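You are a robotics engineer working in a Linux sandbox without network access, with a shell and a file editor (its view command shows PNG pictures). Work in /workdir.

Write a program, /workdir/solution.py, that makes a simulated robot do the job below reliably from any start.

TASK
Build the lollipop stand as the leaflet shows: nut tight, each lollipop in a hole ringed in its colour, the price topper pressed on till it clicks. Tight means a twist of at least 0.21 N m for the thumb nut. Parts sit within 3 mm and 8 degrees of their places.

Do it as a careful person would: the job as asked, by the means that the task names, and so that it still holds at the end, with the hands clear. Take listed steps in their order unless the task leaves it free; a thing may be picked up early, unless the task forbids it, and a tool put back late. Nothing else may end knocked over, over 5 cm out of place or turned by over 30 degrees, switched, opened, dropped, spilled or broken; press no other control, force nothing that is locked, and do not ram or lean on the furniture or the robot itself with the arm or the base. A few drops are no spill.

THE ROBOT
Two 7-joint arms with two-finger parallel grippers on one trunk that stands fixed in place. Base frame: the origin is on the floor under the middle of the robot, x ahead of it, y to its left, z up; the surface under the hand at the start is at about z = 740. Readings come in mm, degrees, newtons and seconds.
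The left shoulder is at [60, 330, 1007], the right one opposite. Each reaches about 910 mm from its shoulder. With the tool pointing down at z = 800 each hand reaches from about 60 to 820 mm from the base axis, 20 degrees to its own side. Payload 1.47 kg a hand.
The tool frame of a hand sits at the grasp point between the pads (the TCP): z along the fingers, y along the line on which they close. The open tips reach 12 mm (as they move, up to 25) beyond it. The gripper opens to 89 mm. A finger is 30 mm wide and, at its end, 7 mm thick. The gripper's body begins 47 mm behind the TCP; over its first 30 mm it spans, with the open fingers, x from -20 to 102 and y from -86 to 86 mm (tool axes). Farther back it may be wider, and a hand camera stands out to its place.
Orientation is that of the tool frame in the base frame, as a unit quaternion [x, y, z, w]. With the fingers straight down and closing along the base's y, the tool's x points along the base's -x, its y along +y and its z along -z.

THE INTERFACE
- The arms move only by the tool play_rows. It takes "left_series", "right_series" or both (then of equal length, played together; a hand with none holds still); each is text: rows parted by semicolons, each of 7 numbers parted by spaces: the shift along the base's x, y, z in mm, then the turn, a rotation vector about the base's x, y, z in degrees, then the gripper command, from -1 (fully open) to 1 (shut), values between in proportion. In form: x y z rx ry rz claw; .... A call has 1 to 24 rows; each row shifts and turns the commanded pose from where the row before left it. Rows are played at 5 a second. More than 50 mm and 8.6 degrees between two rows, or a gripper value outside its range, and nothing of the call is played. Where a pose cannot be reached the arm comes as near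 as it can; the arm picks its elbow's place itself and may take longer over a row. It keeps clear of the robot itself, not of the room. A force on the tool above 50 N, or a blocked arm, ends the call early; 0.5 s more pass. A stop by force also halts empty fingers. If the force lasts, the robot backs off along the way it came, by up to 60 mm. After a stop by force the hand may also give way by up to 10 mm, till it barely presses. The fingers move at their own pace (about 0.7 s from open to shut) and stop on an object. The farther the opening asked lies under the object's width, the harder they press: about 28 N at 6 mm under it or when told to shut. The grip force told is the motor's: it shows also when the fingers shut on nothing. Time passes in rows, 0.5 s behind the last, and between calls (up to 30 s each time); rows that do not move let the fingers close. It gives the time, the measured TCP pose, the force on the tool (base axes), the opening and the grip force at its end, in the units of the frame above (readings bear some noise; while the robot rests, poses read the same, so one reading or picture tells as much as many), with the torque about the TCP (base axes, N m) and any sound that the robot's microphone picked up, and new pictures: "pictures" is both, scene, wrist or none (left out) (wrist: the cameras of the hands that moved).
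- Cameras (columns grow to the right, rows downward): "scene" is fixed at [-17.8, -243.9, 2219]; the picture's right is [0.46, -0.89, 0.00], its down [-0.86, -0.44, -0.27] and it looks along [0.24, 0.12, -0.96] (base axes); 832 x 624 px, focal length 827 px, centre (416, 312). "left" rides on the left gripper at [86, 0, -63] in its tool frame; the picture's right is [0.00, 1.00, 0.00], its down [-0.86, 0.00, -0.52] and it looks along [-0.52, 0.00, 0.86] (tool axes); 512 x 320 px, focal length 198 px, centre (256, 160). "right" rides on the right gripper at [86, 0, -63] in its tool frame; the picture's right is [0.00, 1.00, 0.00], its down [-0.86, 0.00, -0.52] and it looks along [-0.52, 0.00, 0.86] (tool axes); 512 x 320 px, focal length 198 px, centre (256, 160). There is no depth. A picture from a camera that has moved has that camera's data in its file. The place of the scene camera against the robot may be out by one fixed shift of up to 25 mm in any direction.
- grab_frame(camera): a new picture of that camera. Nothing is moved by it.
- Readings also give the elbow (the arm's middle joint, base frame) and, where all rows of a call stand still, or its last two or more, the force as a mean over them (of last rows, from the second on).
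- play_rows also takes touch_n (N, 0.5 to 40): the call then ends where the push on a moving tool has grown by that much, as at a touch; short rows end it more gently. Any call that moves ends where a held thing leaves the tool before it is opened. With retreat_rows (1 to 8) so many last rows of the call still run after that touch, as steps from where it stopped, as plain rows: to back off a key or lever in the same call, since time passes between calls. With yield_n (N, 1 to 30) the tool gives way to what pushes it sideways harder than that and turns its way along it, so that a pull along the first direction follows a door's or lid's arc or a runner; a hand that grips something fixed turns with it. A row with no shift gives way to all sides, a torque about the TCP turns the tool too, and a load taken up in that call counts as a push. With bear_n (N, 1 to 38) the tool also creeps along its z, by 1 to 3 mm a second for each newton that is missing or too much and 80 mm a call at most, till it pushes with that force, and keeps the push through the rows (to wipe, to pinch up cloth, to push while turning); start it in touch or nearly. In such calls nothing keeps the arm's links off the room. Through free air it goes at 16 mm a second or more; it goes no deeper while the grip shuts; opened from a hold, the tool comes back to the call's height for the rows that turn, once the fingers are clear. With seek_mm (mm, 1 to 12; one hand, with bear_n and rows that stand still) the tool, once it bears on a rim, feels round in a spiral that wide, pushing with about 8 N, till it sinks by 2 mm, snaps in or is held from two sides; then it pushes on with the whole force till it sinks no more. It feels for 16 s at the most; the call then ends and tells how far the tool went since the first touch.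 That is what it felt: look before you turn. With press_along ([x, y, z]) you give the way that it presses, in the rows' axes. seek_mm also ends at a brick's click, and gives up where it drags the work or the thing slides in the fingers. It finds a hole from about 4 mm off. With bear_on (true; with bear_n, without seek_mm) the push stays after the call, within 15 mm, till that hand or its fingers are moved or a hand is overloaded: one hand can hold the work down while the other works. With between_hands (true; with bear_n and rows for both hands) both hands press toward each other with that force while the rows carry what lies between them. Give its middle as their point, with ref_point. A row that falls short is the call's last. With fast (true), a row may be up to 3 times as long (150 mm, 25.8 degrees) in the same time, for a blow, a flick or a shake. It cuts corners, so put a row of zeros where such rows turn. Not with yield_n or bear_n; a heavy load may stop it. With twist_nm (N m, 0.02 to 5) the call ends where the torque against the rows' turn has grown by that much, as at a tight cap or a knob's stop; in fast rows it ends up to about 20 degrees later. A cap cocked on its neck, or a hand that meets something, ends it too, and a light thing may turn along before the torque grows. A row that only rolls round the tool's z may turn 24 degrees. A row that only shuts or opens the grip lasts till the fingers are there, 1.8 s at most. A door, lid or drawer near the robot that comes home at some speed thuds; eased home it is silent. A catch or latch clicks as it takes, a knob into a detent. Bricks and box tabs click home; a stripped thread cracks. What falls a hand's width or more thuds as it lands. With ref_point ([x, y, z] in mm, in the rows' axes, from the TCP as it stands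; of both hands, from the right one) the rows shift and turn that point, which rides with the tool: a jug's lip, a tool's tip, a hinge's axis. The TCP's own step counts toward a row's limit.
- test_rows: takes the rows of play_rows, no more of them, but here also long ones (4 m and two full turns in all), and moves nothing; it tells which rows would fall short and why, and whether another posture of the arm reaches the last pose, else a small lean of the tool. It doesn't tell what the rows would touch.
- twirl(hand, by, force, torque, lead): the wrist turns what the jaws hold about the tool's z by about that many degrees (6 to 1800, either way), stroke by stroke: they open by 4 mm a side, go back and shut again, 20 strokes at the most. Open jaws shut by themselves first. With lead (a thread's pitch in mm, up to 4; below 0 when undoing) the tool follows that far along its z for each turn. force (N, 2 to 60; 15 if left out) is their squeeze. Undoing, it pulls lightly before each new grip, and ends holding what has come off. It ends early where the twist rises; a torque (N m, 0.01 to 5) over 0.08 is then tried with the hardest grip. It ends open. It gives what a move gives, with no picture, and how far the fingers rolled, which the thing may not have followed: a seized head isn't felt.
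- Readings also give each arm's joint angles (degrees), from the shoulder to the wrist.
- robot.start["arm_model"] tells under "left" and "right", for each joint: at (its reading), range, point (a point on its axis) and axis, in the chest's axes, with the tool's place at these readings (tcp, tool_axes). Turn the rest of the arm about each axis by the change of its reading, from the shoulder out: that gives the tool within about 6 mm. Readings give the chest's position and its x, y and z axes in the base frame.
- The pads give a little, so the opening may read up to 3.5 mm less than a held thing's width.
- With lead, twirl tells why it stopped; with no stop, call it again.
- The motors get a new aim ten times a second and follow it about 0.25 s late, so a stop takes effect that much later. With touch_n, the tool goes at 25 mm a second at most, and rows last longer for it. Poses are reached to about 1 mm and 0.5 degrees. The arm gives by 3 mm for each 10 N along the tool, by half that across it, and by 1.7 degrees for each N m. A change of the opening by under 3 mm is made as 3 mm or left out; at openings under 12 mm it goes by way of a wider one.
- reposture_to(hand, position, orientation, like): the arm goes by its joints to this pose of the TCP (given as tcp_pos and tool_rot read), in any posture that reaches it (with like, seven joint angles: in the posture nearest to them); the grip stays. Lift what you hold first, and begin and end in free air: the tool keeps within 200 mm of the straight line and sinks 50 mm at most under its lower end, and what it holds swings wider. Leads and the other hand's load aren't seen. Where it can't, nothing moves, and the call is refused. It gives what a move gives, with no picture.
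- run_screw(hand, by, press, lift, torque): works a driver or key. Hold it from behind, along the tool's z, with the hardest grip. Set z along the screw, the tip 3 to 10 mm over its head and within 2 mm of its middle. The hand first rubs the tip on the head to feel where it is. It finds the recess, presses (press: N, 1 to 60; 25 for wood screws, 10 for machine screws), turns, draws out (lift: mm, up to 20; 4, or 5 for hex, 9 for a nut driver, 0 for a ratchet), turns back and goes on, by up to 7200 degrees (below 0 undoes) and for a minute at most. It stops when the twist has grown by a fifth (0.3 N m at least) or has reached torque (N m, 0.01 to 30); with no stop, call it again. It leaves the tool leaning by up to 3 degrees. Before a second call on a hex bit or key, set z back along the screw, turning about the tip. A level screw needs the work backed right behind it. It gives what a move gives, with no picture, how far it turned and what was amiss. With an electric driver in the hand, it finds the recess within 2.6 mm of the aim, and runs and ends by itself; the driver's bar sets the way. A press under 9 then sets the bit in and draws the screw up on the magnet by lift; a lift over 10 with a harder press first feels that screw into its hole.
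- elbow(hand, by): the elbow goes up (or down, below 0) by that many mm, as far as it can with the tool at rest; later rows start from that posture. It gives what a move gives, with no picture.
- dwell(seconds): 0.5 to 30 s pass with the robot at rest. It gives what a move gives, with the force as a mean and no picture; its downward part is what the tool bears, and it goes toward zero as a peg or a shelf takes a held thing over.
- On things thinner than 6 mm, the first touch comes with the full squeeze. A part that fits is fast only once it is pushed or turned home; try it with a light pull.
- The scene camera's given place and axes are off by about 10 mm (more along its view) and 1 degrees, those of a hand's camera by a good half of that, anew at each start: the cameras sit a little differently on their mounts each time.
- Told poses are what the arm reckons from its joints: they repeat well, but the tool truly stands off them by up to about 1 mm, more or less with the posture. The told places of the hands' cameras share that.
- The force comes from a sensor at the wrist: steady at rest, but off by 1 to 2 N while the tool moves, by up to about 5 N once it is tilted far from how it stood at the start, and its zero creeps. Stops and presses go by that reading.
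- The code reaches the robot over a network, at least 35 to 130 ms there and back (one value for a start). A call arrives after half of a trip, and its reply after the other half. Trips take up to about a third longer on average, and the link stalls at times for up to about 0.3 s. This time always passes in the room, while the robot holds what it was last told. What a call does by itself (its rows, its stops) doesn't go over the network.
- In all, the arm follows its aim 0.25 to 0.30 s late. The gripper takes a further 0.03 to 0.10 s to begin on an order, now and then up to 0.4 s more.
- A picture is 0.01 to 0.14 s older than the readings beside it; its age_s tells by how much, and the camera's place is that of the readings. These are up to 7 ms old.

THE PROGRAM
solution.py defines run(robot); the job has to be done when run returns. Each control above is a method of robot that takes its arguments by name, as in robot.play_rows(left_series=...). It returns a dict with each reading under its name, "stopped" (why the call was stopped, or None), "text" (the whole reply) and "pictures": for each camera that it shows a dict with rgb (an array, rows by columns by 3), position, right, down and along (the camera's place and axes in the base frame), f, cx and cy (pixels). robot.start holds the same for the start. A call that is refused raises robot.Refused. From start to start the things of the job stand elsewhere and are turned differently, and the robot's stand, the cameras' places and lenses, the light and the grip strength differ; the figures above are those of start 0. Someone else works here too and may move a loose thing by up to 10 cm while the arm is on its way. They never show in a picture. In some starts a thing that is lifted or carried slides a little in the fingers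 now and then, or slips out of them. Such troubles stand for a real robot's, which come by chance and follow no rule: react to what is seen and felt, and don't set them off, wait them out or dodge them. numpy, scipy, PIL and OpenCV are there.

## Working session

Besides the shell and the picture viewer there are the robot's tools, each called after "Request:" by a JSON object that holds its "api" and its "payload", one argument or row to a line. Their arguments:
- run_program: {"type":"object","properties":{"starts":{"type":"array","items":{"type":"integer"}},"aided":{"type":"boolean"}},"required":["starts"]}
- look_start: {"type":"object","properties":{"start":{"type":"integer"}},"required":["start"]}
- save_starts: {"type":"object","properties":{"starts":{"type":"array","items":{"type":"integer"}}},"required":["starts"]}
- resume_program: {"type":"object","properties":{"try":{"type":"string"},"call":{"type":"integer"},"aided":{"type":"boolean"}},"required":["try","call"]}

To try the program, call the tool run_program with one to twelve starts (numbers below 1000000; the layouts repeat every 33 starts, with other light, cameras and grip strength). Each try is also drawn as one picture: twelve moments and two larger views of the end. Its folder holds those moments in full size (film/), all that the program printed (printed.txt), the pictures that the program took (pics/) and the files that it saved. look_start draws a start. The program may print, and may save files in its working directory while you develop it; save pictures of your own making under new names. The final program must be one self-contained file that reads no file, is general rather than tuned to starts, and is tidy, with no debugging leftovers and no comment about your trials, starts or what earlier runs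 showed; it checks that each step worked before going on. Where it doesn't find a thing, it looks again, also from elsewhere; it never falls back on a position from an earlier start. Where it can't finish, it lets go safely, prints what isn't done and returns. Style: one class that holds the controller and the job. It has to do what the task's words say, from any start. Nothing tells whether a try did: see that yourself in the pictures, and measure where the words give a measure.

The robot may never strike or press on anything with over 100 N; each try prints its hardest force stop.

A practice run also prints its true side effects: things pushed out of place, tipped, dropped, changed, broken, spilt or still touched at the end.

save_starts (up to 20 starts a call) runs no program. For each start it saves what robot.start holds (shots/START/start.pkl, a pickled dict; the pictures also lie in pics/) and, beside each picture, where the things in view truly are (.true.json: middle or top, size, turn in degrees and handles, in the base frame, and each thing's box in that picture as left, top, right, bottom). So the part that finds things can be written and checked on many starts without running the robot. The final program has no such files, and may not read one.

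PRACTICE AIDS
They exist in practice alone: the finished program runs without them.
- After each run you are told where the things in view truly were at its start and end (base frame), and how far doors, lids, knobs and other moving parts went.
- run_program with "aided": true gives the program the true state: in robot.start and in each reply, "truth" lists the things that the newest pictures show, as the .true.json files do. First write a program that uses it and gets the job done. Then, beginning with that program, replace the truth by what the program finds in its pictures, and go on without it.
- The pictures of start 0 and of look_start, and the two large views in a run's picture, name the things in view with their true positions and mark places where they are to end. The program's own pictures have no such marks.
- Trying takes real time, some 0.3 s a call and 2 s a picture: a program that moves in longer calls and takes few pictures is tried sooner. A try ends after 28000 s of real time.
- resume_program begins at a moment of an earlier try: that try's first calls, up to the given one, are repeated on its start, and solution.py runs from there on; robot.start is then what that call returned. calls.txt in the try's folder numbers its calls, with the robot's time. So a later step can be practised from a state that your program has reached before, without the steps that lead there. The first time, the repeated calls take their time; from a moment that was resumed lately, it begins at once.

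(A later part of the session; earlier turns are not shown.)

View /workdir/runs/028_start62/film.png

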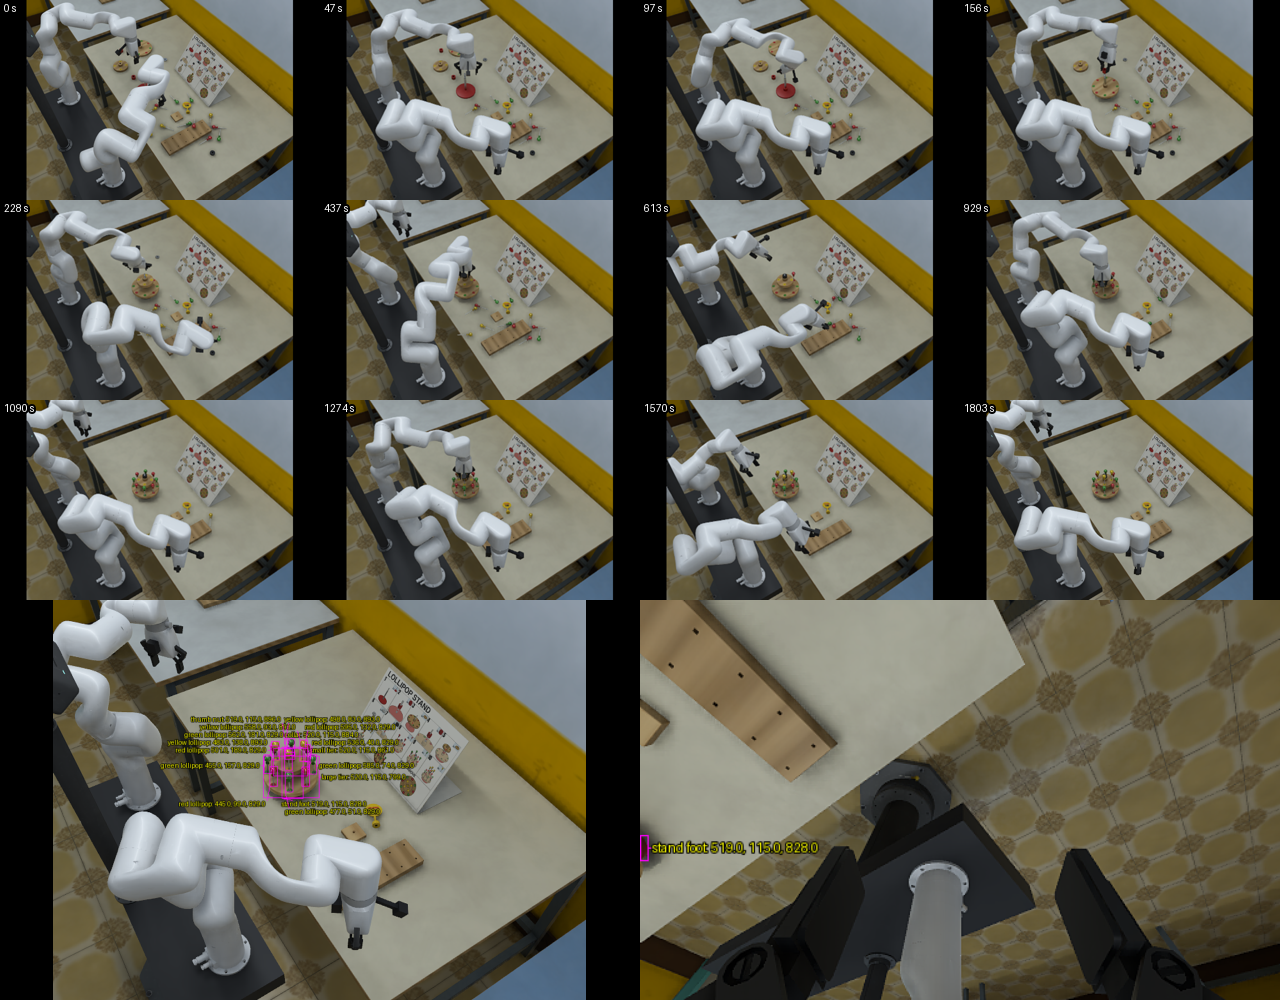

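```bash
cd /workdir; cat build.sh; wc -l src/*; cat src/a_geometry.py src/b_models.py
```

```text
#!/bin/bash
# build.sh [dev]: joins the sources into solution.py; with 'dev', adds the logging shim
cd /workdir; cat src/*.py > solution.py
[ "$1" = dev ] && echo "exec(open('/workdir/dev/shim.py').read())" >> solution.py
python -m py_compile solution.py && wc -l solution.py
   143 src/a_geometry.py
   195 src/b_models.py
   208 src/c_vision.py
   254 src/d_detect.py
   349 src/e_planning.py
   227 src/m_motion.py
   148 src/n_seeing.py
   137 src/o_handling.py
   456 src/p_job.py
  2117 total
"""Builds the lollipop stand: threads the parts on the post, tightens the nut,
stands each lollipop in a hole of its colour and presses the price topper on.

Lengths are in mm and angles in degrees; places are in the robot's base frame.
"""
from itertools import product
from types import SimpleNamespace

import cv2
import numpy as np
from scipy.spatial import cKDTree
from scipy.spatial.transform import Rotation

HANDS = ("left", "right")
OTHER = {"left": "right", "right": "left"}
SIDE = {"left": 1.0, "right": -1.0}
EX, EY, UP = np.eye(3)
DOWN = np.diag([-1.0, 1.0, -1.0])
FULL_GAP = 88.8


# ---------------------------------------------------------------- geometry

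def vec(*values):
    return np.array(values, float)


def norm(v):
    return np.linalg.norm(v, axis=-1)


def unit(v):
    v = np.asarray(v, float)
    return v / np.maximum(norm(v), 1e-9)[..., None]


def heading(angle):
    """The level unit vector(s) at this azimuth."""
    a = np.radians(angle)
    return np.stack([np.cos(a), np.sin(a), np.zeros_like(a)], -1)


def azimuth(v):
    return np.degrees(np.arctan2(v[..., 1], v[..., 0]))


def wrap(angle, period=360.0):
    return (angle + period / 2) % period - period / 2


def turn(rotvec):
    return Rotation.from_rotvec(rotvec, degrees=True).as_matrix()


def rotvec(matrix):
    return Rotation.from_matrix(matrix).as_rotvec(degrees=True)


def swing(a, b):
    """The shortest rotation that takes direction a to direction b."""
    axis = np.cross(a, b)
    return turn(unit(axis) * np.degrees(np.arctan2(norm(axis), a @ b)))


def frame(z, x):
    """The axes with this z, and with an x as near as may be to the given one."""
    z = unit(z)
    y = unit(np.cross(z, x))
    return np.stack([np.cross(y, z), y, z], -1)


def across(axis):
    """Two unit vectors square to an axis and to each other."""
    return frame(axis, EX if abs(axis[0]) < 0.8 else EY).T[:2]


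def tool_axes(yaw, lean=0.0):
    """The tool pointing down with its camera looking toward yaw; a lean above 0 lowers the camera."""
    return turn(yaw * UP) @ turn(-lean * EY) @ DOWN


# -------------------------------------------------------------- kinematics

def arm_from_model(model, chest, chest_axes):
    return SimpleNamespace(
        mishaps=[],
        at=np.radians(model["at"]),
        points=np.array(model["point"]) @ chest_axes + chest,
        axes=unit(np.array(model["axis"]) @ chest_axes),
        tcp=np.array(model["tcp"]) @ chest_axes + chest,
        tool=Rotation.from_matrix((np.array(model["tool_axes"]) @ chest_axes).T).as_matrix())


def forward(arm, joints):
    """Tool places, tool axes, joint points and joint axes for rows of joint angles (radians)."""
    rot, shift = np.tile(np.eye(3), (len(joints), 1, 1)), np.zeros((len(joints), 3))
    points, axes = [], []
    for k, (point, axis) in enumerate(zip(arm.points, arm.axes)):
        points.append(rot @ point + shift)
        axes.append(rot @ axis)
        skew = np.cross(np.eye(3), axis)
        angle = (joints[:, k] - arm.at[k])[:, None, None]
        rot = rot @ (np.eye(3) + np.sin(angle) * skew + (1 - np.cos(angle)) * skew @ skew)
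        shift = points[-1] - rot @ point
    return rot @ arm.tcp + shift, rot @ arm.tool, np.stack(points, 1), np.stack(axes, 1)


def postures(arm, places, rots):
    """Elbow-up joint angles (degrees) for tool poses, and a cost for each.

    The cost is inf out of reach, and raised near the poses at which the arm has had a mishap."""
    places, rots = np.reshape(places, (-1, 3)), np.reshape(rots, (-1, 3, 3))
    sense = np.sign(arm.axes[0, 2])
    bearing = azimuth(places - 200 * rots[:, :, 2] - arm.points[0])
    roll = wrap(bearing - azimuth(rots[:, :, 0] + np.cross(rots[:, :, 1], -UP)))
    joints = np.tile(vec(0, 15, 0, 105, 0, 60, 0), (len(places), 1))
    joints[:, 0], joints[:, 6] = sense * bearing, sense * roll
    joints = np.radians(joints)
    free = [0, 1, 3, 4, 5, 6]
    for _ in range(24):
        place, rot, points, axes = forward(arm, joints)
        error = np.hstack([(places - place) / 300, np.radians(rotvec(rots @ rot.transpose(0, 2, 1)))])
        if np.abs(error).max() < 1e-3:
            break
        jac = np.concatenate([np.cross(axes, place[:, None] - points) / 300, axes], 2)[:, free]
        step = np.linalg.solve(jac @ jac.transpose(0, 2, 1) + 2e-3 * np.eye(6), jac @ error[..., None])[..., 0]
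        joints[:, free] += step / np.maximum(1, np.abs(step).max(1) / 0.4)[:, None]
    joints = wrap(np.degrees(joints))
    elbow, twist, bend, roll = joints[:, 3], np.abs(joints[:, 4]), joints[:, 5], np.abs(joints[:, 6])
    strain = np.stack([(roll - 100) / 25, (50 - elbow) / 25, (elbow - 155) / 15, (30 - bend) / 15,
                       (twist - 75) / 30, (bend - 130) / 20], 1)
    cost = (np.maximum(strain, 0) ** 2).sum(1)
    for place, rot in arm.mishaps:
        cost += 6 * np.exp(-(norm(places - place) / 30) ** 2 - (norm(rotvec(rots @ rot.T)) / 22) ** 2)
    unfit = (norm(error) > 5e-3) | (roll > 135) | (elbow < 22) | (elbow > 174) | (bend < 10) | (twist > 125)
    return joints, np.where(unfit, np.inf, cost)


def split_rotation(rot):
    """A tool orientation as the lean of its z from straight down (a rotation vector) and its yaw."""
    lean = swing(-UP, rot[:, 2])
    return rotvec(lean), azimuth(-(lean.T @ rot)[:, 0])



# ------------------------------------------------------------------ shapes

def polygon(radius, sides=None):
    """The corners of a regular polygon round a circle, with a flat toward x."""
    sides = sides or 4 * int(np.clip(radius / 2.2, 5, 18))
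    return heading((np.arange(sides) + 0.5) * 360 / sides) * radius / np.cos(np.pi / sides)


def oblong(length, width):
    return polygon(0.5, 4) * vec(length, width, 0)


def prism_edges(corners, low, high, spacing, bevel=(0, 0)):
    """Points on a convex prism's edges, with the edge's direction and the normals of the faces that meet there.

    A bevel cuts the top edge back by its width and height."""
    rims = [corners + low * UP, corners + (high - bevel[1]) * UP]
    if bevel[0]:
        rims.append(corners - bevel[0] * unit(corners) + high * UP)
    sides = np.roll(corners, -1, 0) - corners
    walls = [unit(np.cross(sides, upper - lower + 1e-3 * UP)) for lower, upper in zip(rims, rims[1:])]
    faces = [np.tile(-UP, (len(corners), 1)), *walls, np.tile(UP, (len(corners), 1))]
    lines = [line for k, rim in enumerate(rims) for line in zip(rim, np.roll(rim, -1, 0), faces[k], faces[k + 1])]
    if high - low > 3:
        lines += [line for k, wall in enumerate(walls) for line in zip(*rims[k:k + 2], wall, np.roll(wall, 1, 0))]
    rows = []
    for a, b, face, other in lines:
        count = max(1, round(norm(b - a) / spacing))
        rows += [(a + (k + 0.5) / count * (b - a), unit(b - a), face, other) for k in range(count)]
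    return np.array(rows).transpose(1, 0, 2)


def prism(tone, corners, low, high, at=(0, 0, 0), axes=np.eye(3), spacing=3.0, bevel=(0, 0), trust=1.0):
    """A part of a model: a convex outline drawn out along the z of some axes."""
    edges = prism_edges(corners, low, high, spacing, bevel) @ axes.T
    edges[0] += at
    return SimpleNamespace(tone=tone, trust=trust, edges=lambda eye: edges)


def spot(tone, radius, z, at=(0, 0, 0), trust=1.0):
    """A part of a model: a level disc."""
    return prism(tone, polygon(radius), z, z, at, trust=trust)


def ball(tone, radius):
    """A part of a model: a sphere round the origin."""
    circle = prism_edges(polygon(radius, 36), 0, 0, 5)

    def edges(eye):
        nearness = (radius / norm(eye)) ** 2
        facing = circle @ np.vstack([across(unit(eye)), unit(eye)])
        facing[0] = facing[0] * np.sqrt(1 - nearness) + nearness * eye
        return facing
    return SimpleNamespace(tone=tone, trust=1.0, edges=edges)


def beads(points, radius=0.0):
    """Points with a radius each; solids are sets of these."""
    points = np.reshape(points, (-1, 3))
    return np.c_[points, np.full(len(points), radius)]


def rod(start, end, radius):
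    return beads(np.linspace(start, end, int(norm(np.subtract(end, start)) / 3) + 2), radius)


def drum(radius, low, high, step=5.0):
    """Beads on the wall and the top of an upright cylinder."""
    hoops = [(radius, z) for z in np.linspace(low, high, int((high - low) / 8) + 2)]
    hoops += [(r, high) for r in np.arange(radius - 1.4 * step, 0, -1.4 * step)]
    return beads(np.concatenate([r * heading(np.linspace(0, 360, int(6.3 * r / step) + 3)) + z * UP for r, z in hoops]))


def slab(length, width, z, step=5.0):
    """Beads on a level rectangle."""
    x, y = (np.linspace(-size / 2, size / 2, int(size / step) + 2) for size in (length, width))
    return beads(np.stack(np.meshgrid(x, y, z), -1))


def placed(solid, place, rot=np.eye(3)):
    return np.c_[solid[:, :3] @ rot.T + place, solid[:, 3]]


def box_corners(low, high):
    return np.stack(np.meshgrid(*zip(low, high)), -1).reshape(-1, 3)


# -------------------------------------------------------------- the things

TABLE = 740.0
COLOURS = ("red", "green", "yellow")
LYING = (*COLOURS, "topper")
FIXTURES = ("block", "peg block", "leaflet")
# The small round parts, which may tip onto their rims when they fall: radius and height.
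SLEEVES = {"spacer": (15, 22), "collar": (16, 9), "nut": (14.7, 14)}
HEAD, STICK, HOLE_DEPTH = 12.5, 82.5, 12.5
RESTING = -np.degrees(np.arcsin((HEAD - 2) / (STICK - 2)))
STUD, POST_TOP = 168.0, 176.0
SIGN = 70.0
RINGS = {"large tier": [(COLOURS[k % 2], 80 * heading(45.0 * k) + 16 * UP) for k in range(8)],
         "small tier": [("yellow", 42 * heading(45.0 + 90 * k) + 16 * UP) for k in range(4)]}
FACING_Y = turn(-90 * EX)
LEANING = turn(18 * EY)

# How far a fit may move a thing: along x, y and z, and about them.
ROUND = vec(30, 30, 0.05, 0.02, 0.02, 0.02)
FLAT = vec(30, 30, 0.05, 0.02, 0.02, 20)
LOOSE = vec(30, 30, 30, 30, 30, 30)
ROLLING = vec(30, 30, 10, 0.02, 0.02, 0.02)


def tier(name, radius, height):
    parts = [prism("wood", polygon(radius + 0.5), -1, 16, spacing=8, trust=0.02)]
    parts += [spot(colour, 9.25, 0, at) for colour, at in RINGS[name]]
    return parts, np.r_[drum(radius, 0, 16), drum(16, 16, height)], FLAT


def lollipop(colour):
    return [ball(colour, HEAD - 0.7)], np.r_[beads(0 * UP, HEAD), rod(15 * UP, 20 * UP, 5), rod(24 * UP, 80.5 * UP, 2)], ROLLING


# Each kind's parts as they look, its solid, and its slack. Upright things have their origin on the table,
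# a lollipop in its head with z along the stick, the topper in its socket's mouth with z toward the sign.
MODELS = {
    "foot": ([prism("red", polygon(67.5), 0, 9, spacing=6)],
             np.r_[drum(68, 0, 13), rod(16 * UP, 128 * UP, 7), rod(128 * UP, 172 * UP, 4.5)], ROUND),
    "large tier": tier("large tier", 92, 42),
    "small tier": tier("small tier", 56, 38),
    "block": ([prism("wood", oblong(310, 95), 0, 23, spacing=8, trust=0.1)]
              + [prism("dark", oblong(4.5, 4.5), 23, 23, (x, y, 0), trust=0.5)
                 for x in np.arange(-137.5, 140, 55) for y in (-30, 30)],
              np.r_[slab(310, 95, 23), slab(310, 95, 12, 7)], FLAT),
    "peg block": ([prism("wood", oblong(58.5, 58.5), 0, 11, trust=0.1)],
                  np.r_[slab(58.5, 58.5, 11), rod(14 * UP, 21 * UP, 4)], FLAT),
    "leaflet": ([prism("pale", oblong(1, 416), 0, 310, axes=LEANING, spacing=12, trust=0.01),
                 prism("pale", oblong(185, 416), 0, 1, (92, 0, 0), spacing=12, trust=0.01)],
                placed(slab(320, 420, 0, 12) + vec(-160, 0, 0, 2), 0 * UP, LEANING @ turn(90 * EY)), FLAT),
    "topper": ([prism("yellow", polygon(12.5, 28), 0, 14, bevel=(2, 2)), prism("yellow", polygon(4), 16, 41),
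                prism("yellow", polygon(28.2), -2.2, 2.2, SIGN * UP, FACING_Y)],
               np.r_[drum(12.5, 0, 14), rod(14 * UP, 42 * UP, 4), placed(drum(26, 0, 0) + vec(0, 0, 0, 2.3), SIGN * UP, FACING_Y)],
               LOOSE),
    "spacer": ([prism("red", polygon(15), 0, 22), spot("dark", 7.7, 22)], drum(15, 0, 22), ROUND),
    "collar": ([spot("pale", 16, 9), spot("dark", 4.3, 9)], drum(16, 0, 9), ROUND),
    "nut": ([prism("black", polygon(14.7), 0, 14)], drum(15, 0, 14), ROUND),
    **{colour: lollipop(colour) for colour in COLOURS},
}


def make_thing(kind, place, rot=np.eye(3), views=()):
    parts, solid, slack = MODELS[kind]
    return SimpleNamespace(kind=kind, place=np.array(place, float), rot=rot, parts=parts, solid=solid, slack=slack,
                           views=list(views), sighted=0, support=0.0, stick=1.0)


def altered(thing, **changes):
    return SimpleNamespace(**{**vars(thing), **changes})


def tipped(thing):
    return thing.kind in SLEEVES and thing.rot[2, 2] < 0.5


def solid_of(things):
    return np.concatenate([np.zeros((0, 4))] + [placed(t.solid, t.place, t.rot) for t in things])


def distance(thing, other):
    return cKDTree(solid_of([thing])[:, :3]).query(solid_of([other])[:, :3])[0].min()


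# ------------------------------------------------------------- the gripper

FINGER_BOXES = 8
CAMERA = vec(86, 0, -63)
MOUNT_SLACK = vec(5, 5, 12, 0.6, 0.6, 0.6)


def tip_reach(gap):
    """How far the finger tips stand out beyond the TCP."""
    return np.interp(gap, [0, 20, 35, 50, 70, FULL_GAP], [25, 25, 24, 22, 18, 12])


def gripper_boxes(gap):
    """Boxes round the gripper, in the tool frame, each as its low and its high corner."""
    inner, tip = gap / 2, tip_reach(gap)
    finger = [((-15, inner, tip - 12), (15, inner + 7, tip)),
              ((-15, inner, tip - 34), (15, inner + 13.5, tip - 12)),
              ((-16, inner, tip - 52), (16, inner + 24, tip - 34)),
              ((-19, inner, -75), (19, min(inner + 52, 86), tip - 52))]
    mirrored = [((low[0], -high[1], low[2]), (high[0], -low[1], high[2])) for low, high in finger]
    body = [((-21, -53, -80), (36, 53, -47)), ((-30, -55, -115), (38, 55, -80)), ((-45, -55, -260), (45, 55, -115)),
            ((-58, -17, -119), (-30, 17, -81)), ((36, -17, -125), (90, 17, -85)), ((71, -18, -97), (113, 18, -60))]
    return np.array(finger + mirrored + body, float)
```

```bash
cd /workdir; cat src/c_vision.py src/d_detect.py
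```

```text
# ---------------------------------------------------------------- pictures

def ramp(value, low, high):
    return np.clip((value - low) / (high - low), 0, 1)


def log_colours(rgb):
    """Redness, yellowness and brightness of each pixel, on log scales."""
    red, green, blue = np.log(cv2.GaussianBlur(rgb.astype(np.float32), (0, 0), 0.6) + 6).transpose(2, 0, 1)
    return np.dstack([red - green, green - blue, (red + green + blue) / 3])


def make_view(picture, hand, tool, gap, mount):
    """A hand camera's picture, with the pose of the tool when it was taken and the fingers masked out."""
    told = Rotation.from_matrix(np.array([picture["right"], picture["down"], picture["along"]]).T).as_matrix()
    view = SimpleNamespace(hand=hand, tool=tool, told=(np.array(picture["position"]), told), f=picture["f"],
                           centre=vec(picture["cx"], picture["cy"]) - 0.5, rgb=np.array(picture["rgb"], np.uint8),
                           clear=np.full(picture["rgb"].shape[:2], 255, np.uint8))
    mount_view(view, mount)
    margin = 0.7 if mount.any() else 3.0
    for low, high in gripper_boxes(gap)[:FINGER_BOXES]:
        paint_out(view.clear, view, tool[0] + box_corners(low - margin, high + margin) @ tool[1].T)
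    return view


def paint_out(layer, view, points, border=1):
    """Sets a picture layer to zero over the hull of some points."""
    points = points[(points - view.place) @ view.rot[:, 2] > 15]
    if len(points) > 2:
        hull = cv2.convexHull(np.round(project(view, points)).astype(np.int32))
        cv2.fillConvexPoly(layer, hull, 0)
        cv2.polylines(layer, [hull], True, 0, border)


def behind(view, things):
    """The view without what these things hide."""
    clear = view.clear.copy()
    for thing in things:
        for _, points, _ in outline(view, thing):
            paint_out(clear, view, points, 5)
    return altered(view, clear=clear)


def in_frame(view, place, rot):
    """The view with its camera's pose given in another frame."""
    return altered(view, place=(view.place - place) @ rot, rot=rot.T @ view.rot)


def mount_view(view, mount):
    """Corrects a view's camera pose by a mounting error: a shift and a turn in the camera's axes."""
    place, rot = view.told
    view.place, view.rot = place + rot @ mount[:3], rot @ turn(mount[3:])


def table_colour(views):
    """The table's redness and yellowness as one camera sees it."""
    points = grid_points(vec(380, -550), vec(680, 650), 8, TABLE)
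    colours = [255 * sample(log_colours(v.rgb), project(v, points))[visible(v, points)] for v in views]
    return np.median(np.concatenate(colours), 0)[:2]


def find_tones(view, balance):
    """Gives a view a map, from 0 to 1, of each tone that things can have."""
    colours = log_colours(view.rgb)
    a, b = colours[..., 0] - np.float32(balance[0]), colours[..., 1] - np.float32(balance[1])
    plain = 1 - ramp(np.hypot(a, b), 0.045, 0.1)
    lit = colours[..., 2][(plain > 0.9) & (colours[..., 2] > 4.3)]
    light = colours[..., 2] - np.float32(np.median(lit) if len(lit) > 3000 else 4.9)
    grey = 1 - ramp(np.abs(a), 0.15, 0.3)
    red, yellow = ramp(a - np.maximum(b, 0), 0.15, 0.45), ramp(b - a, 0.17, 0.5) * ramp(a, -0.12, -0.02)
    dark = ramp(-light, 0.55, 0.95)
    shade = np.clip(cv2.medianBlur(np.uint8(40 * colours[..., 2]), 17) / 40 - colours[..., 2], 0, 0.4)
    wood, table = ramp(a, 0.04, 0.11) * ramp(b, 0.04, 0.13) * (1 - red) * (1 - yellow), plain * (1 - dark)
    tones = {
        "red": red, "yellow": yellow, "green": ramp(-a, 0.05, 0.35) * ramp(b, -0.05, 0.1),
        "wood": wood, "table": table, "ground": np.maximum(wood, table),
        "pale": np.maximum(ramp(-b, 0.02, 0.08), ramp(light, 0.3, 0.45)) * grey * (1 - dark),
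        "black": dark * grey * (1 - ramp(b, 0.1, 0.3)), "dark": dark,
        "stick": 1 - ramp(b + np.maximum(a, 0) - shade, 0.0, 0.35),
        "white": ramp(np.clip(light, -0.5, 0.5) - 3 * np.clip(b, -0.2, 0.3) - 2 * np.clip(np.abs(a), 0.1, 0.3), -1, 1),
    }
    view.tones = {tone: np.uint8(255 * level + 0.5) for tone, level in tones.items()}


def project(view, points):
    local = (points - view.place) @ view.rot
    return view.centre + view.f * np.clip(local[..., :2] / np.maximum(local[..., 2:], 1e-3), -50, 50)


def sample(layer, pixels):
    """A picture layer's values at pixels, as shares of 255; zero outside the picture."""
    shape = pixels.shape[:-1]
    count = int(np.prod(shape))
    padded = np.zeros((count // 1024 + 1, 1024, 2), np.float32)
    padded.reshape(-1, 2)[:count] = pixels.reshape(-1, 2)
    values = cv2.remap(layer, padded, None, cv2.INTER_LINEAR)
    return values.reshape(-1, *layer.shape[2:])[:count].reshape(*shape, *layer.shape[2:]) / np.float32(255)


def visible(view, points):
    return sample(view.clear, project(view, points)) > 0.99


def grid_points(low, high, step, z):
    x, y = np.meshgrid(np.arange(low[0], high[0], step), np.arange(low[1], high[1], step), indexing="ij")
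    return np.dstack([x, y, np.full_like(x, z)])


def shown(views, tone, points):
    """How much of a tone the views show at points, as a mean over the views that have them in sight."""
    total, count = np.zeros(points.shape[:-1], np.float32), 0.0
    for view in views:
        pixels = project(view, points)
        clear = sample(view.clear, pixels)
        total, count = total + clear * sample(view.tones[tone], pixels), count + clear
    return np.float32(total / np.maximum(count, 0.7))


# ---------------------------------------------------------- fitting models

def outline(view, thing):
    """Each part of a thing with its outline in a view: points on it, and the way out of it at each."""
    eye = (view.place - thing.place) @ thing.rot
    for part in thing.parts:
        points, along, face, other = part.edges(eye)
        sight = points - eye
        rim = (np.sum(sight * face, 1) < 0) != (np.sum(sight * other, 1) < 0)
        out = np.cross(along[rim], sight[rim])
        out *= np.sign(np.sum(out * (face + other)[rim], 1))[:, None]
        yield part, thing.place + points[rim] @ thing.rot.T, out @ thing.rot.T


def find_edges(view, tone, points, out, reach):
    """Looks across an outline, up to reach mm each way, for where a tone ends.

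    Gives the offsets in pixels, which of them count, and the pixels' change for a shift of each point."""
    local, normal = (points - view.place) @ view.rot, unit((out @ view.rot)[:, :2])
    scale = view.f / local[:, 2]
    span = np.clip(reach * scale, 1.5, 14)[:, None]
    offsets = np.arange(-np.ceil(span.max()) - 3, np.ceil(span.max()) + 3.1, 0.5)
    pixels = project(view, points)[:, None] + offsets[:, None] * normal[:, None]
    colours, clear = sample(view.rgb, pixels), sample(view.clear, pixels)
    step = norm(colours[:, 7:-5] - colours[:, 5:-7])
    gate = clear[:, :-12] * clear[:, 12:]
    if tone:
        level = sample(view.tones[tone], pixels)
        gate = gate * (level[:, 1:-11] + level[:, 3:-9] - level[:, 9:-3] - level[:, 11:-1]) / 2
    offsets = offsets[6:-6]
    merit = np.sqrt(step) * np.clip(gate, 0, 0.8) ** 2 * np.maximum(1 - 0.6 * (offsets / span) ** 2, 0)
    row, rough = np.arange(len(points)), merit.argmax(1)
    best = (step * (1 - (offsets - offsets[rough, None]) ** 2 / 9))[:, 1:-1].argmax(1) + 1
    before, peak, after = (step[row, best + k] for k in (-1, 0, 1))
    fine = np.clip((after - before) / np.maximum(2 * (2 * peak - before - after), 1e-5), -1, 1)
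    slope = np.c_[normal, -np.sum(normal * local[:, :2], 1) / local[:, 2]] * scale[:, None]
    return offsets[best] + 0.5 * fine, (gate[row, rough] > 0.3) & (peak > 0.016), slope


def edge_rows(thing, reach):
    """For each part and view of a thing: the edges' offsets, and their change with the thing's and the camera's pose."""
    for view in thing.views:
        if not visible(view, thing.place + thing.solid[::len(thing.solid) // 12 + 1, :3] @ thing.rot.T).any():
            continue
        for part, points, out in outline(view, thing):
            seen = visible(view, points)
            if seen.sum() >= 3:
                offset, good, slope = find_edges(view, part.tone, points[seen], out[seen], reach)
                points, pull = points[seen], slope @ view.rot.T
                by_thing = np.c_[pull, np.radians(np.cross(points - thing.place, pull))]
                by_mount = -np.c_[slope, np.radians(np.cross((points - view.place) @ view.rot, slope))]
                yield view.hand, offset, good * part.trust, norm(slope), by_thing, by_mount


def fit(things, reaches=(8, 4, 2, 1.5), mounts=None):
    """Moves things, each as far as its slack allows, so that their outlines lie on the edges in their views.

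    With mounts, the cameras' mounting errors are fitted as well. Each thing is given its support:
    the share of its outline in sight that lies on an edge."""
    count = len(things)
    stiff = np.concatenate([t.slack for t in things] + [MOUNT_SLACK] * len(HANDS)) ** -2.0
    moved = np.zeros((count + len(HANDS), 6))
    if mounts is not None:
        moved[count:] = [mounts[h] for h in HANDS]
    for reach in reaches:
        blocks = [np.zeros((0, moved.size + 4))]
        for k, thing in enumerate(things):
            for hand, offset, trust, scale, by_thing, by_mount in edge_rows(thing, reach):
                rows = np.zeros((len(offset), *moved.shape))
                rows[:, k], rows[:, count + HANDS.index(hand)] = by_thing, by_mount * (mounts is not None)
                blocks.append(np.c_[np.full(len(offset), k), offset, trust, scale, rows.reshape(len(offset), -1)])
        table = np.concatenate(blocks)
        (owners, offsets, trusts, scales), rows = table[:, :4].T, table[:, 4:]
        change = np.zeros(moved.size)
        for spread in np.geomspace(1, 0.25, 5):
            weight = trusts / (1 + ((offsets - rows @ change) / np.maximum(0.5, spread * reach * scales)) ** 2) ** 2
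            change = np.linalg.solve(rows.T * weight @ rows + np.diag(stiff), rows.T * weight @ offsets - stiff * moved.ravel())
        close = (trusts > 0) & (np.abs(offsets - rows @ change) < np.maximum(0.9, 0.9 * scales))
        moved += change.reshape(-1, 6)
        for k, (thing, (shift, spin)) in enumerate(zip(things, change.reshape(-1, 2, 3))):
            thing.place, thing.rot = thing.place + shift, turn(spin) @ thing.rot
            thing.sighted = np.sum(owners == k)
            thing.support = close[owners == k].sum() / max(thing.sighted, 15)
        if mounts is not None:
            mounts.update(zip(HANDS, moved[count:].copy()))
            for view in (v for t in things for v in t.views):
                mount_view(view, mounts[view.hand])
    return things[0]


# ---------------------------------------------------------- finding things

WHOLE_TABLE = (vec(140, -740), vec(1040, 860))

# How each kind is searched for: its tone, the heights and outline at which that shows, and the turns to try.
SEARCH = {
    "foot": ("red", [9], polygon(66), [0]),
    "large tier": ("wood", [14], polygon(91), [0]),
    "block": ("wood", [20], oblong(310, 95), range(0, 180, 4)),
    "leaflet": ("pale", [2], oblong(50, 416) + 25 * EX, range(-60, 61, 3)),
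    "small tier": ("wood", [14], polygon(55), [0]),
    "peg block": ("wood", [9], oblong(58, 58), range(0, 90, 10)),
    "topper": ("yellow", [5, 16, 28], polygon(26), [0]),
    "spacer": ("red", [16], polygon(14), [0]),
    "nut": ("black", [10], polygon(13), [0]),
    "collar": ("pale", [9], polygon(15), [0]),
    **{colour: (colour, [HEAD, 24, 35], polygon(11), [0]) for colour in COLOURS},
}
COUNTS = {**dict.fromkeys(SEARCH, 1), "spacer": 2, **dict.fromkeys(COLOURS, 4)}


def blanked(views, things):
    """The views, with the tones of these things wiped out."""
    copies = []
    for view in views:
        tones = {tone: layer.copy() for tone, layer in view.tones.items()}
        for thing in things:
            printed = thing.kind in ("leaflet", "topper")
            for part, points, _ in outline(view, thing):
                for tone in (*COLOURS, "wood", "black", "pale") if printed else (part.tone,):
                    paint_out(tones[tone], view, points, 3)
            if thing.kind in COLOURS:
                paint_out(tones[thing.kind], view, thing.place + drum(7, 10, 24)[:, :3] @ thing.rot.T, 3)
        copies.append(altered(view, tones=tones))
    return copies


def candidates(views, kind, region, count, level=TABLE):
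    """The likeliest places and turns of a kind: where its tone fills its outline and the table shows round it."""
    tone, heights, corners, yaws = SEARCH[kind]
    size = norm(corners).max()
    step = 2.5 if size < 45 else 5.0
    half = int((size + 22) / step)
    best, turns, levels = -1.0, 0.0, 0.0
    for height in heights:
        grid = grid_points(*region, step, level + height)
        own, ground = shown(views, tone, grid), shown(views, "table" if tone == "wood" else "ground", grid)
        for yaw in yaws:
            inside = np.zeros((2 * half + 1, 2 * half + 1), np.uint8)
            pixels = (corners @ turn(yaw * UP).T)[:, 1::-1] / step + half
            cv2.fillConvexPoly(inside, np.round(16 * pixels).astype(np.int32), 1, shift=4)
            away = cv2.distanceTransform(1 - inside, cv2.DIST_L2, 3) * step
            band = np.float32((away > 6) & (away < 18))
            if kind == "leaflet":
                band *= (np.stack(np.indices(band.shape), -1) - half) @ heading(yaw)[:2] * step < 50
            score = (cv2.filter2D(own, -1, inside / np.float32(inside.sum()))
                     * (0.25 + cv2.filter2D(0.75 * ground - 0.25 * own, -1, band / band.sum())))
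            better = score > best
            best, turns, levels = np.maximum(score, best), np.where(better, yaw, turns), np.where(better, height, levels)
    found = []
    while len(found) < count and best.max() > 0.15:
        cell = np.unravel_index(best.argmax(), best.shape)
        found.append((vec(*grid[cell][:2], level + levels[cell]), float(turns[cell])))
        best[norm(grid - grid[cell]) < 1.8 * norm(corners).min()] = 0
    return found


def stick_merit(views, colour, head, ways):
    """How well a white stick, and the wrapper's twist at its root, show along each of some directions from a head."""
    total, count = 0.0, 1e-6
    for view in views:
        if not visible(view, head[None])[0]:
            continue
        points = head + ways[:, None] * np.r_[np.arange(28, 81, 4.0), 89, 93][:, None]
        sight = points - view.place
        aside = unit(np.cross(ways[:, None], sight)) * np.maximum(4.5, 2.6 * norm(sight) / view.f)[..., None]
        middle, left, right = (2 * sample(view.tones["white"], project(view, points + k * aside)) for k in (0, 1, -1))
        seen = visible(view, points)
        ridge = np.clip(middle - 0.6 * np.maximum(left, right) - 0.4 * np.minimum(left, right), -0.1, 0.5) * seen
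        ridge = np.minimum(ridge, np.maximum(middle - np.maximum(left, right), 0) * 3)
        twist = sample(view.tones[colour], project(view, head + ways[:, None] * vec(17, 21)[:, None])).mean(1)
        total = total + ridge[:, :-2].sum(1) - np.maximum(ridge[:, -2:], 0).sum(1) + 1.5 * twist
        count += 14
    return total / count + np.zeros(len(ways))


def directions(azimuths, elevations):
    az, el = (v.ravel() for v in np.meshgrid(azimuths, elevations))
    return heading(az) * np.cos(np.radians(el))[:, None] + UP * np.sin(np.radians(el))[:, None]


def fit_lollipop(thing, props):
    """Fits a lying lollipop's head, which rests on the table unless it is on a prop, and then finds its stick.

    The stick dips under the table's top only beyond its edge."""
    fit([thing])
    if thing.place[2] < TABLE + HEAD + 4 or norm(props[:, :3] - thing.place).min(initial=np.inf) > HEAD + 4:
        sight = unit(np.mean([unit(thing.place - v.place) for v in thing.views], 0))
        place = thing.place + sight * (TABLE + HEAD - thing.place[2]) / min(sight[2], -0.5)
        thing = altered(fit([altered(thing, place=place, slack=ROUND)], (4, 2, 1.5)), slack=thing.slack)
    ways = directions(np.arange(0, 360, 2.0), RESTING + np.arange(-24, 49, 6))
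    for _ in range(2):
        slope, tips = np.degrees(np.arcsin(ways[:, 2])), thing.place + STICK * ways
        beside = tips[:, None] * vec(1, 1, 0) + TABLE * UP + 10 * heading(np.arange(0, 360, 60.0))
        sunk = ramp(TABLE + 1.5 - tips[:, 2], 0, 2) * ramp(shown(thing.views, "ground", beside).mean(1), 0.3, 0.6)
        merit = stick_merit(thing.views, thing.kind, thing.place, ways)
        merit *= (1 - 0.15 * ramp(np.abs(slope - RESTING), 0, 5)) * (1 - 0.5 * sunk)
        best = merit.argmax()
        thing.rot, thing.stick = frame(ways[best], UP), merit[best]
        ways = directions(azimuth(ways[best]) + np.arange(-3, 3.1, 0.5), slope[best] + np.arange(-6, 6.1, 1.5))
    return thing


def fit_topper(views, near):
    """Tries the topper in all lies round a place where its sign may be, and fits the likeliest."""
    rim = placed(beads(23 * heading(np.arange(0, 360, 45.0))), SIGN * UP, FACING_Y)
    socket = beads(np.r_[8 * heading(np.arange(0, 360, 90.0)) + 7 * UP, [3 * UP, 11 * UP]])
    marks = np.r_[rim, rod(18 * UP, 38 * UP, 0)[::2], socket][:, :3] - SIGN * UP
    rots = np.array([frame(way, np.cross(UP, way)) @ turn(roll * UP)
                     for way in directions(np.arange(0, 360, 8.0), [-20, -7, 7, 20, 35]) for roll in range(0, 180, 30)])
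    tries = []
    for shift in (vec(x, y, z) for x in (-7, 0, 7) for y in (-7, 0, 7) for z in (5, 17, 28)):
        sign = vec(near[0], near[1], TABLE) + shift
        points = sign + marks @ rots.transpose(0, 2, 1)
        merit = shown(views, "yellow", points).mean(1) - (points[..., 2].min(1) < TABLE - 6)
        tries.append((merit.max(), sign, rots[merit.argmax()]))
    tries.sort(key=lambda entry: -entry[0])
    fits = [fit([make_thing("topper", sign - SIGN * rot[:, 2], rot, views)], (10, 7, 5, 3, 2)) for _, sign, rot in tries[:4]]
    return max(fits, key=lambda t: t.support)


def fit_sleeve(views, kind, place):
    """Fits a small round part standing; if it fits badly, also lying on its rim."""
    radius, height = SLEEVES[kind]
    fits = [fit([make_thing(kind, place, views=views)], (10, 5, 3, 2))]
    for way in heading(np.arange(0, 360, 30.0)) if fits[0].support < 0.65 else ():
        lying = make_thing(kind, fits[0].place + radius * UP - height / 2 * way, frame(way, UP), views)
        fits.append(fit([altered(lying, slack=FLAT)], (8, 5, 3, 2)))
    return max(fits, key=lambda t: t.support - 0.1 * tipped(t))


def examine(views, kind, place, yaw, rough=False, level=TABLE, props=()):
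    """Fits a kind at a candidate place."""
    views = [v for v in views if visible(v, place + np.r_[0 * UP[None], SEARCH[kind][2]]).any()]
    if kind == "topper":
        return fit_topper(views, place)
    if kind in COLOURS:
        return fit_lollipop(make_thing(kind, place, views=views), solid_of([t for t in props if t.kind not in COLOURS]))
    place = vec(place[0], place[1], level)
    if kind in SLEEVES:
        return fit_sleeve(views, kind, place)
    if kind in RINGS:
        yaws = np.arange(0, 90, 2.0)
        yaw = yaws[sum(shown(views, colour, place + at @ turn(yaws[:, None] * UP).transpose(0, 2, 1))
                       for colour, at in RINGS[kind]).argmax()]
    return fit([make_thing(kind, place, turn(yaw * UP), views)], (14, 8, 5) if rough else (10, 5, 3, 2))


def credibility(thing):
    """Above 1 where a fit is good enough to be believed; a lollipop whose stick does not show stays near that."""
    return min(thing.support / (0.25 if thing.kind == "leaflet" else 0.4), 1.01 + 2 * max(thing.stick, 0))


def vague(thing):
    return thing.stick < 0.2


def detect(views, kinds, region, known=(), rough=False):
    """Things of these kinds that the views show in a region of the table, other than the known ones."""
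    found = []
    fresh = blanked(views, known)
    for kind in kinds:
        wanted = COUNTS[kind] - sum(t.kind == kind for t in known)
        kept = []
        for place, yaw in candidates(fresh, kind, region, 1 if rough else wanted + 5) if wanted > 0 else ():
            thing = examine(views, kind, place, yaw, rough, props=[*known, *found])
            if rough or credibility(thing) > 1 and len(thing.views) > 1 and all(apart(thing, t) for t in [*known, *found, *kept]):
                kept.append(thing)
            if sum(credibility(t) > 1.5 for t in kept) >= wanted:
                break
        kept = sorted(kept, key=credibility, reverse=True)[:max(wanted, 0)]
        found += kept
        fresh = blanked(fresh, kept)
    return found


def apart(thing, other):
    """Whether two fits can be two things."""
    a, b = (t.place + 7 * (t.kind == "topper") * t.rot[:, 2] for t in (thing, other))
    return other.kind == "leaflet" or norm(a - b) > 16


def refit(thing, views):
    """A loose thing as new views show it, if it still lies about where it did; else None."""
    level = np.minimum(thing.slack, vec(30, 30, 1, 3, 3, 30))
    trial = altered(thing, views=views, slack=level)
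    if thing.kind in COLOURS:
        fit([trial], (5, 3, 2, 1.5))
        way = thing.rot[:, 2]
        ways = directions(azimuth(way) + np.arange(-24, 24.1, 0.5), [np.degrees(np.arcsin(way[2]))])
        merit = stick_merit(views, thing.kind, trial.place, ways)
        trial.rot, trial.stick = frame(ways[merit.argmax()], UP), merit.max()
    else:
        fit([trial], (6, 4, 2, 1.5))
    believed = credibility(trial) > (1.4 if thing.kind in SLEEVES else 1) and trial.stick > 0.12
    return altered(trial, slack=thing.slack) if believed else None


def shows(lollipop, views):
    """Whether views show a standing lollipop's head about where it belongs; None if that place is out of their sight."""
    head = fit([altered(lollipop, views=views, slack=vec(30, 30, 1, 0.02, 0.02, 0.02))], (12, 8, 4, 2))
    return None if head.sighted < 8 else bool(head.support > 0.25 and norm(head.place - lollipop.place) < 16)


def post_yaw(views, place):
    """The turn of the square post, from where its upright edges show."""
    yaws, offsets = np.arange(0, 90, 0.25), np.arange(-1.5, 1.55, 0.1)
    normals = heading(yaws[:, None] + np.arange(0, 360, 90))
    corners = 5 * (normals + np.roll(normals, 1, 1))
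    lateral, merit = np.arange(-12, 12, 0.1), 0.0
    for view in views:
        eye = (view.place - place) * vec(1, 1, 0)
        side = np.cross(UP, unit(eye))
        points = place + lateral[:, None, None] * side + np.linspace(40, 112, 48)[:, None] * UP
        shades = np.log(sample(view.rgb, project(view, points)) + 0.04).reshape(len(lateral), 6, 8, 3).mean(2)
        edges = np.sqrt(norm(shades[6:] - shades[:-6]) + 0.01).mean(1)
        at = corners @ side * norm(eye) / (norm(eye) - corners @ unit(eye))
        inward = np.minimum(at.max(1, keepdims=True) - at, at - at.min(1, keepdims=True))
        facing = normals @ eye > 5
        weight = (inward == 0) + 0.7 * (facing & np.roll(facing, 1, 1)) * ramp(inward, 0.5, 2)
        strength = np.interp(at + offsets[:, None, None], lateral[3:-3], edges) - np.median(edges)
        merit = merit + (strength * weight).sum(2).max(0)
    return yaws[merit.argmax()]


def held_stick(view, head, expected):
    """The direction of a held lollipop's stick, from a view in the tool frame, and how clearly its tip shows."""
    best, tone = expected, view.tones["stick"]
    for span, step in ((24, 0.6), (1.2, 0.1)):
        pitch, roll = (v.ravel() for v in np.meshgrid(*[np.arange(-span, span + step / 2, step)] * 2))
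        ways = turn(np.c_[roll / 2, pitch, 0 * roll]) @ best
        shaft = head + ways[:, None] * (STICK - vec(2, 4, 6, 9, 12, 16))[:, None]
        side = unit(np.cross(ways, shaft[:, 0] - view.place))
        onward = unit(np.cross(shaft[:, 0] - view.place, side))
        end = head + STICK * ways + 2 * np.cross(ways, side) * np.sign(np.sum(np.cross(ways, side) * onward, 1))[:, None]
        flanks = sample(tone, project(view, shaft[..., None, :] + side[:, None, None] * vec(-3.2, -1, 1, 3.2)[:, None]))
        brink = sample(tone, project(view, end[:, None] + onward[:, None] * vec(-2, -1, 1, 2)[:, None]))
        ridge = np.minimum(flanks[..., 1] - flanks[..., 0], flanks[..., 2] - flanks[..., 3]).mean(1)
        drop = brink @ vec(1, 1, -1, -1) / 2
        merit = np.sqrt(np.maximum(ridge, 0) * np.maximum(drop, 0)) * np.exp(-(norm(ways - expected) / 0.3) ** 2)
        best = ways[merit.argmax()]
    return best, merit.max()
```

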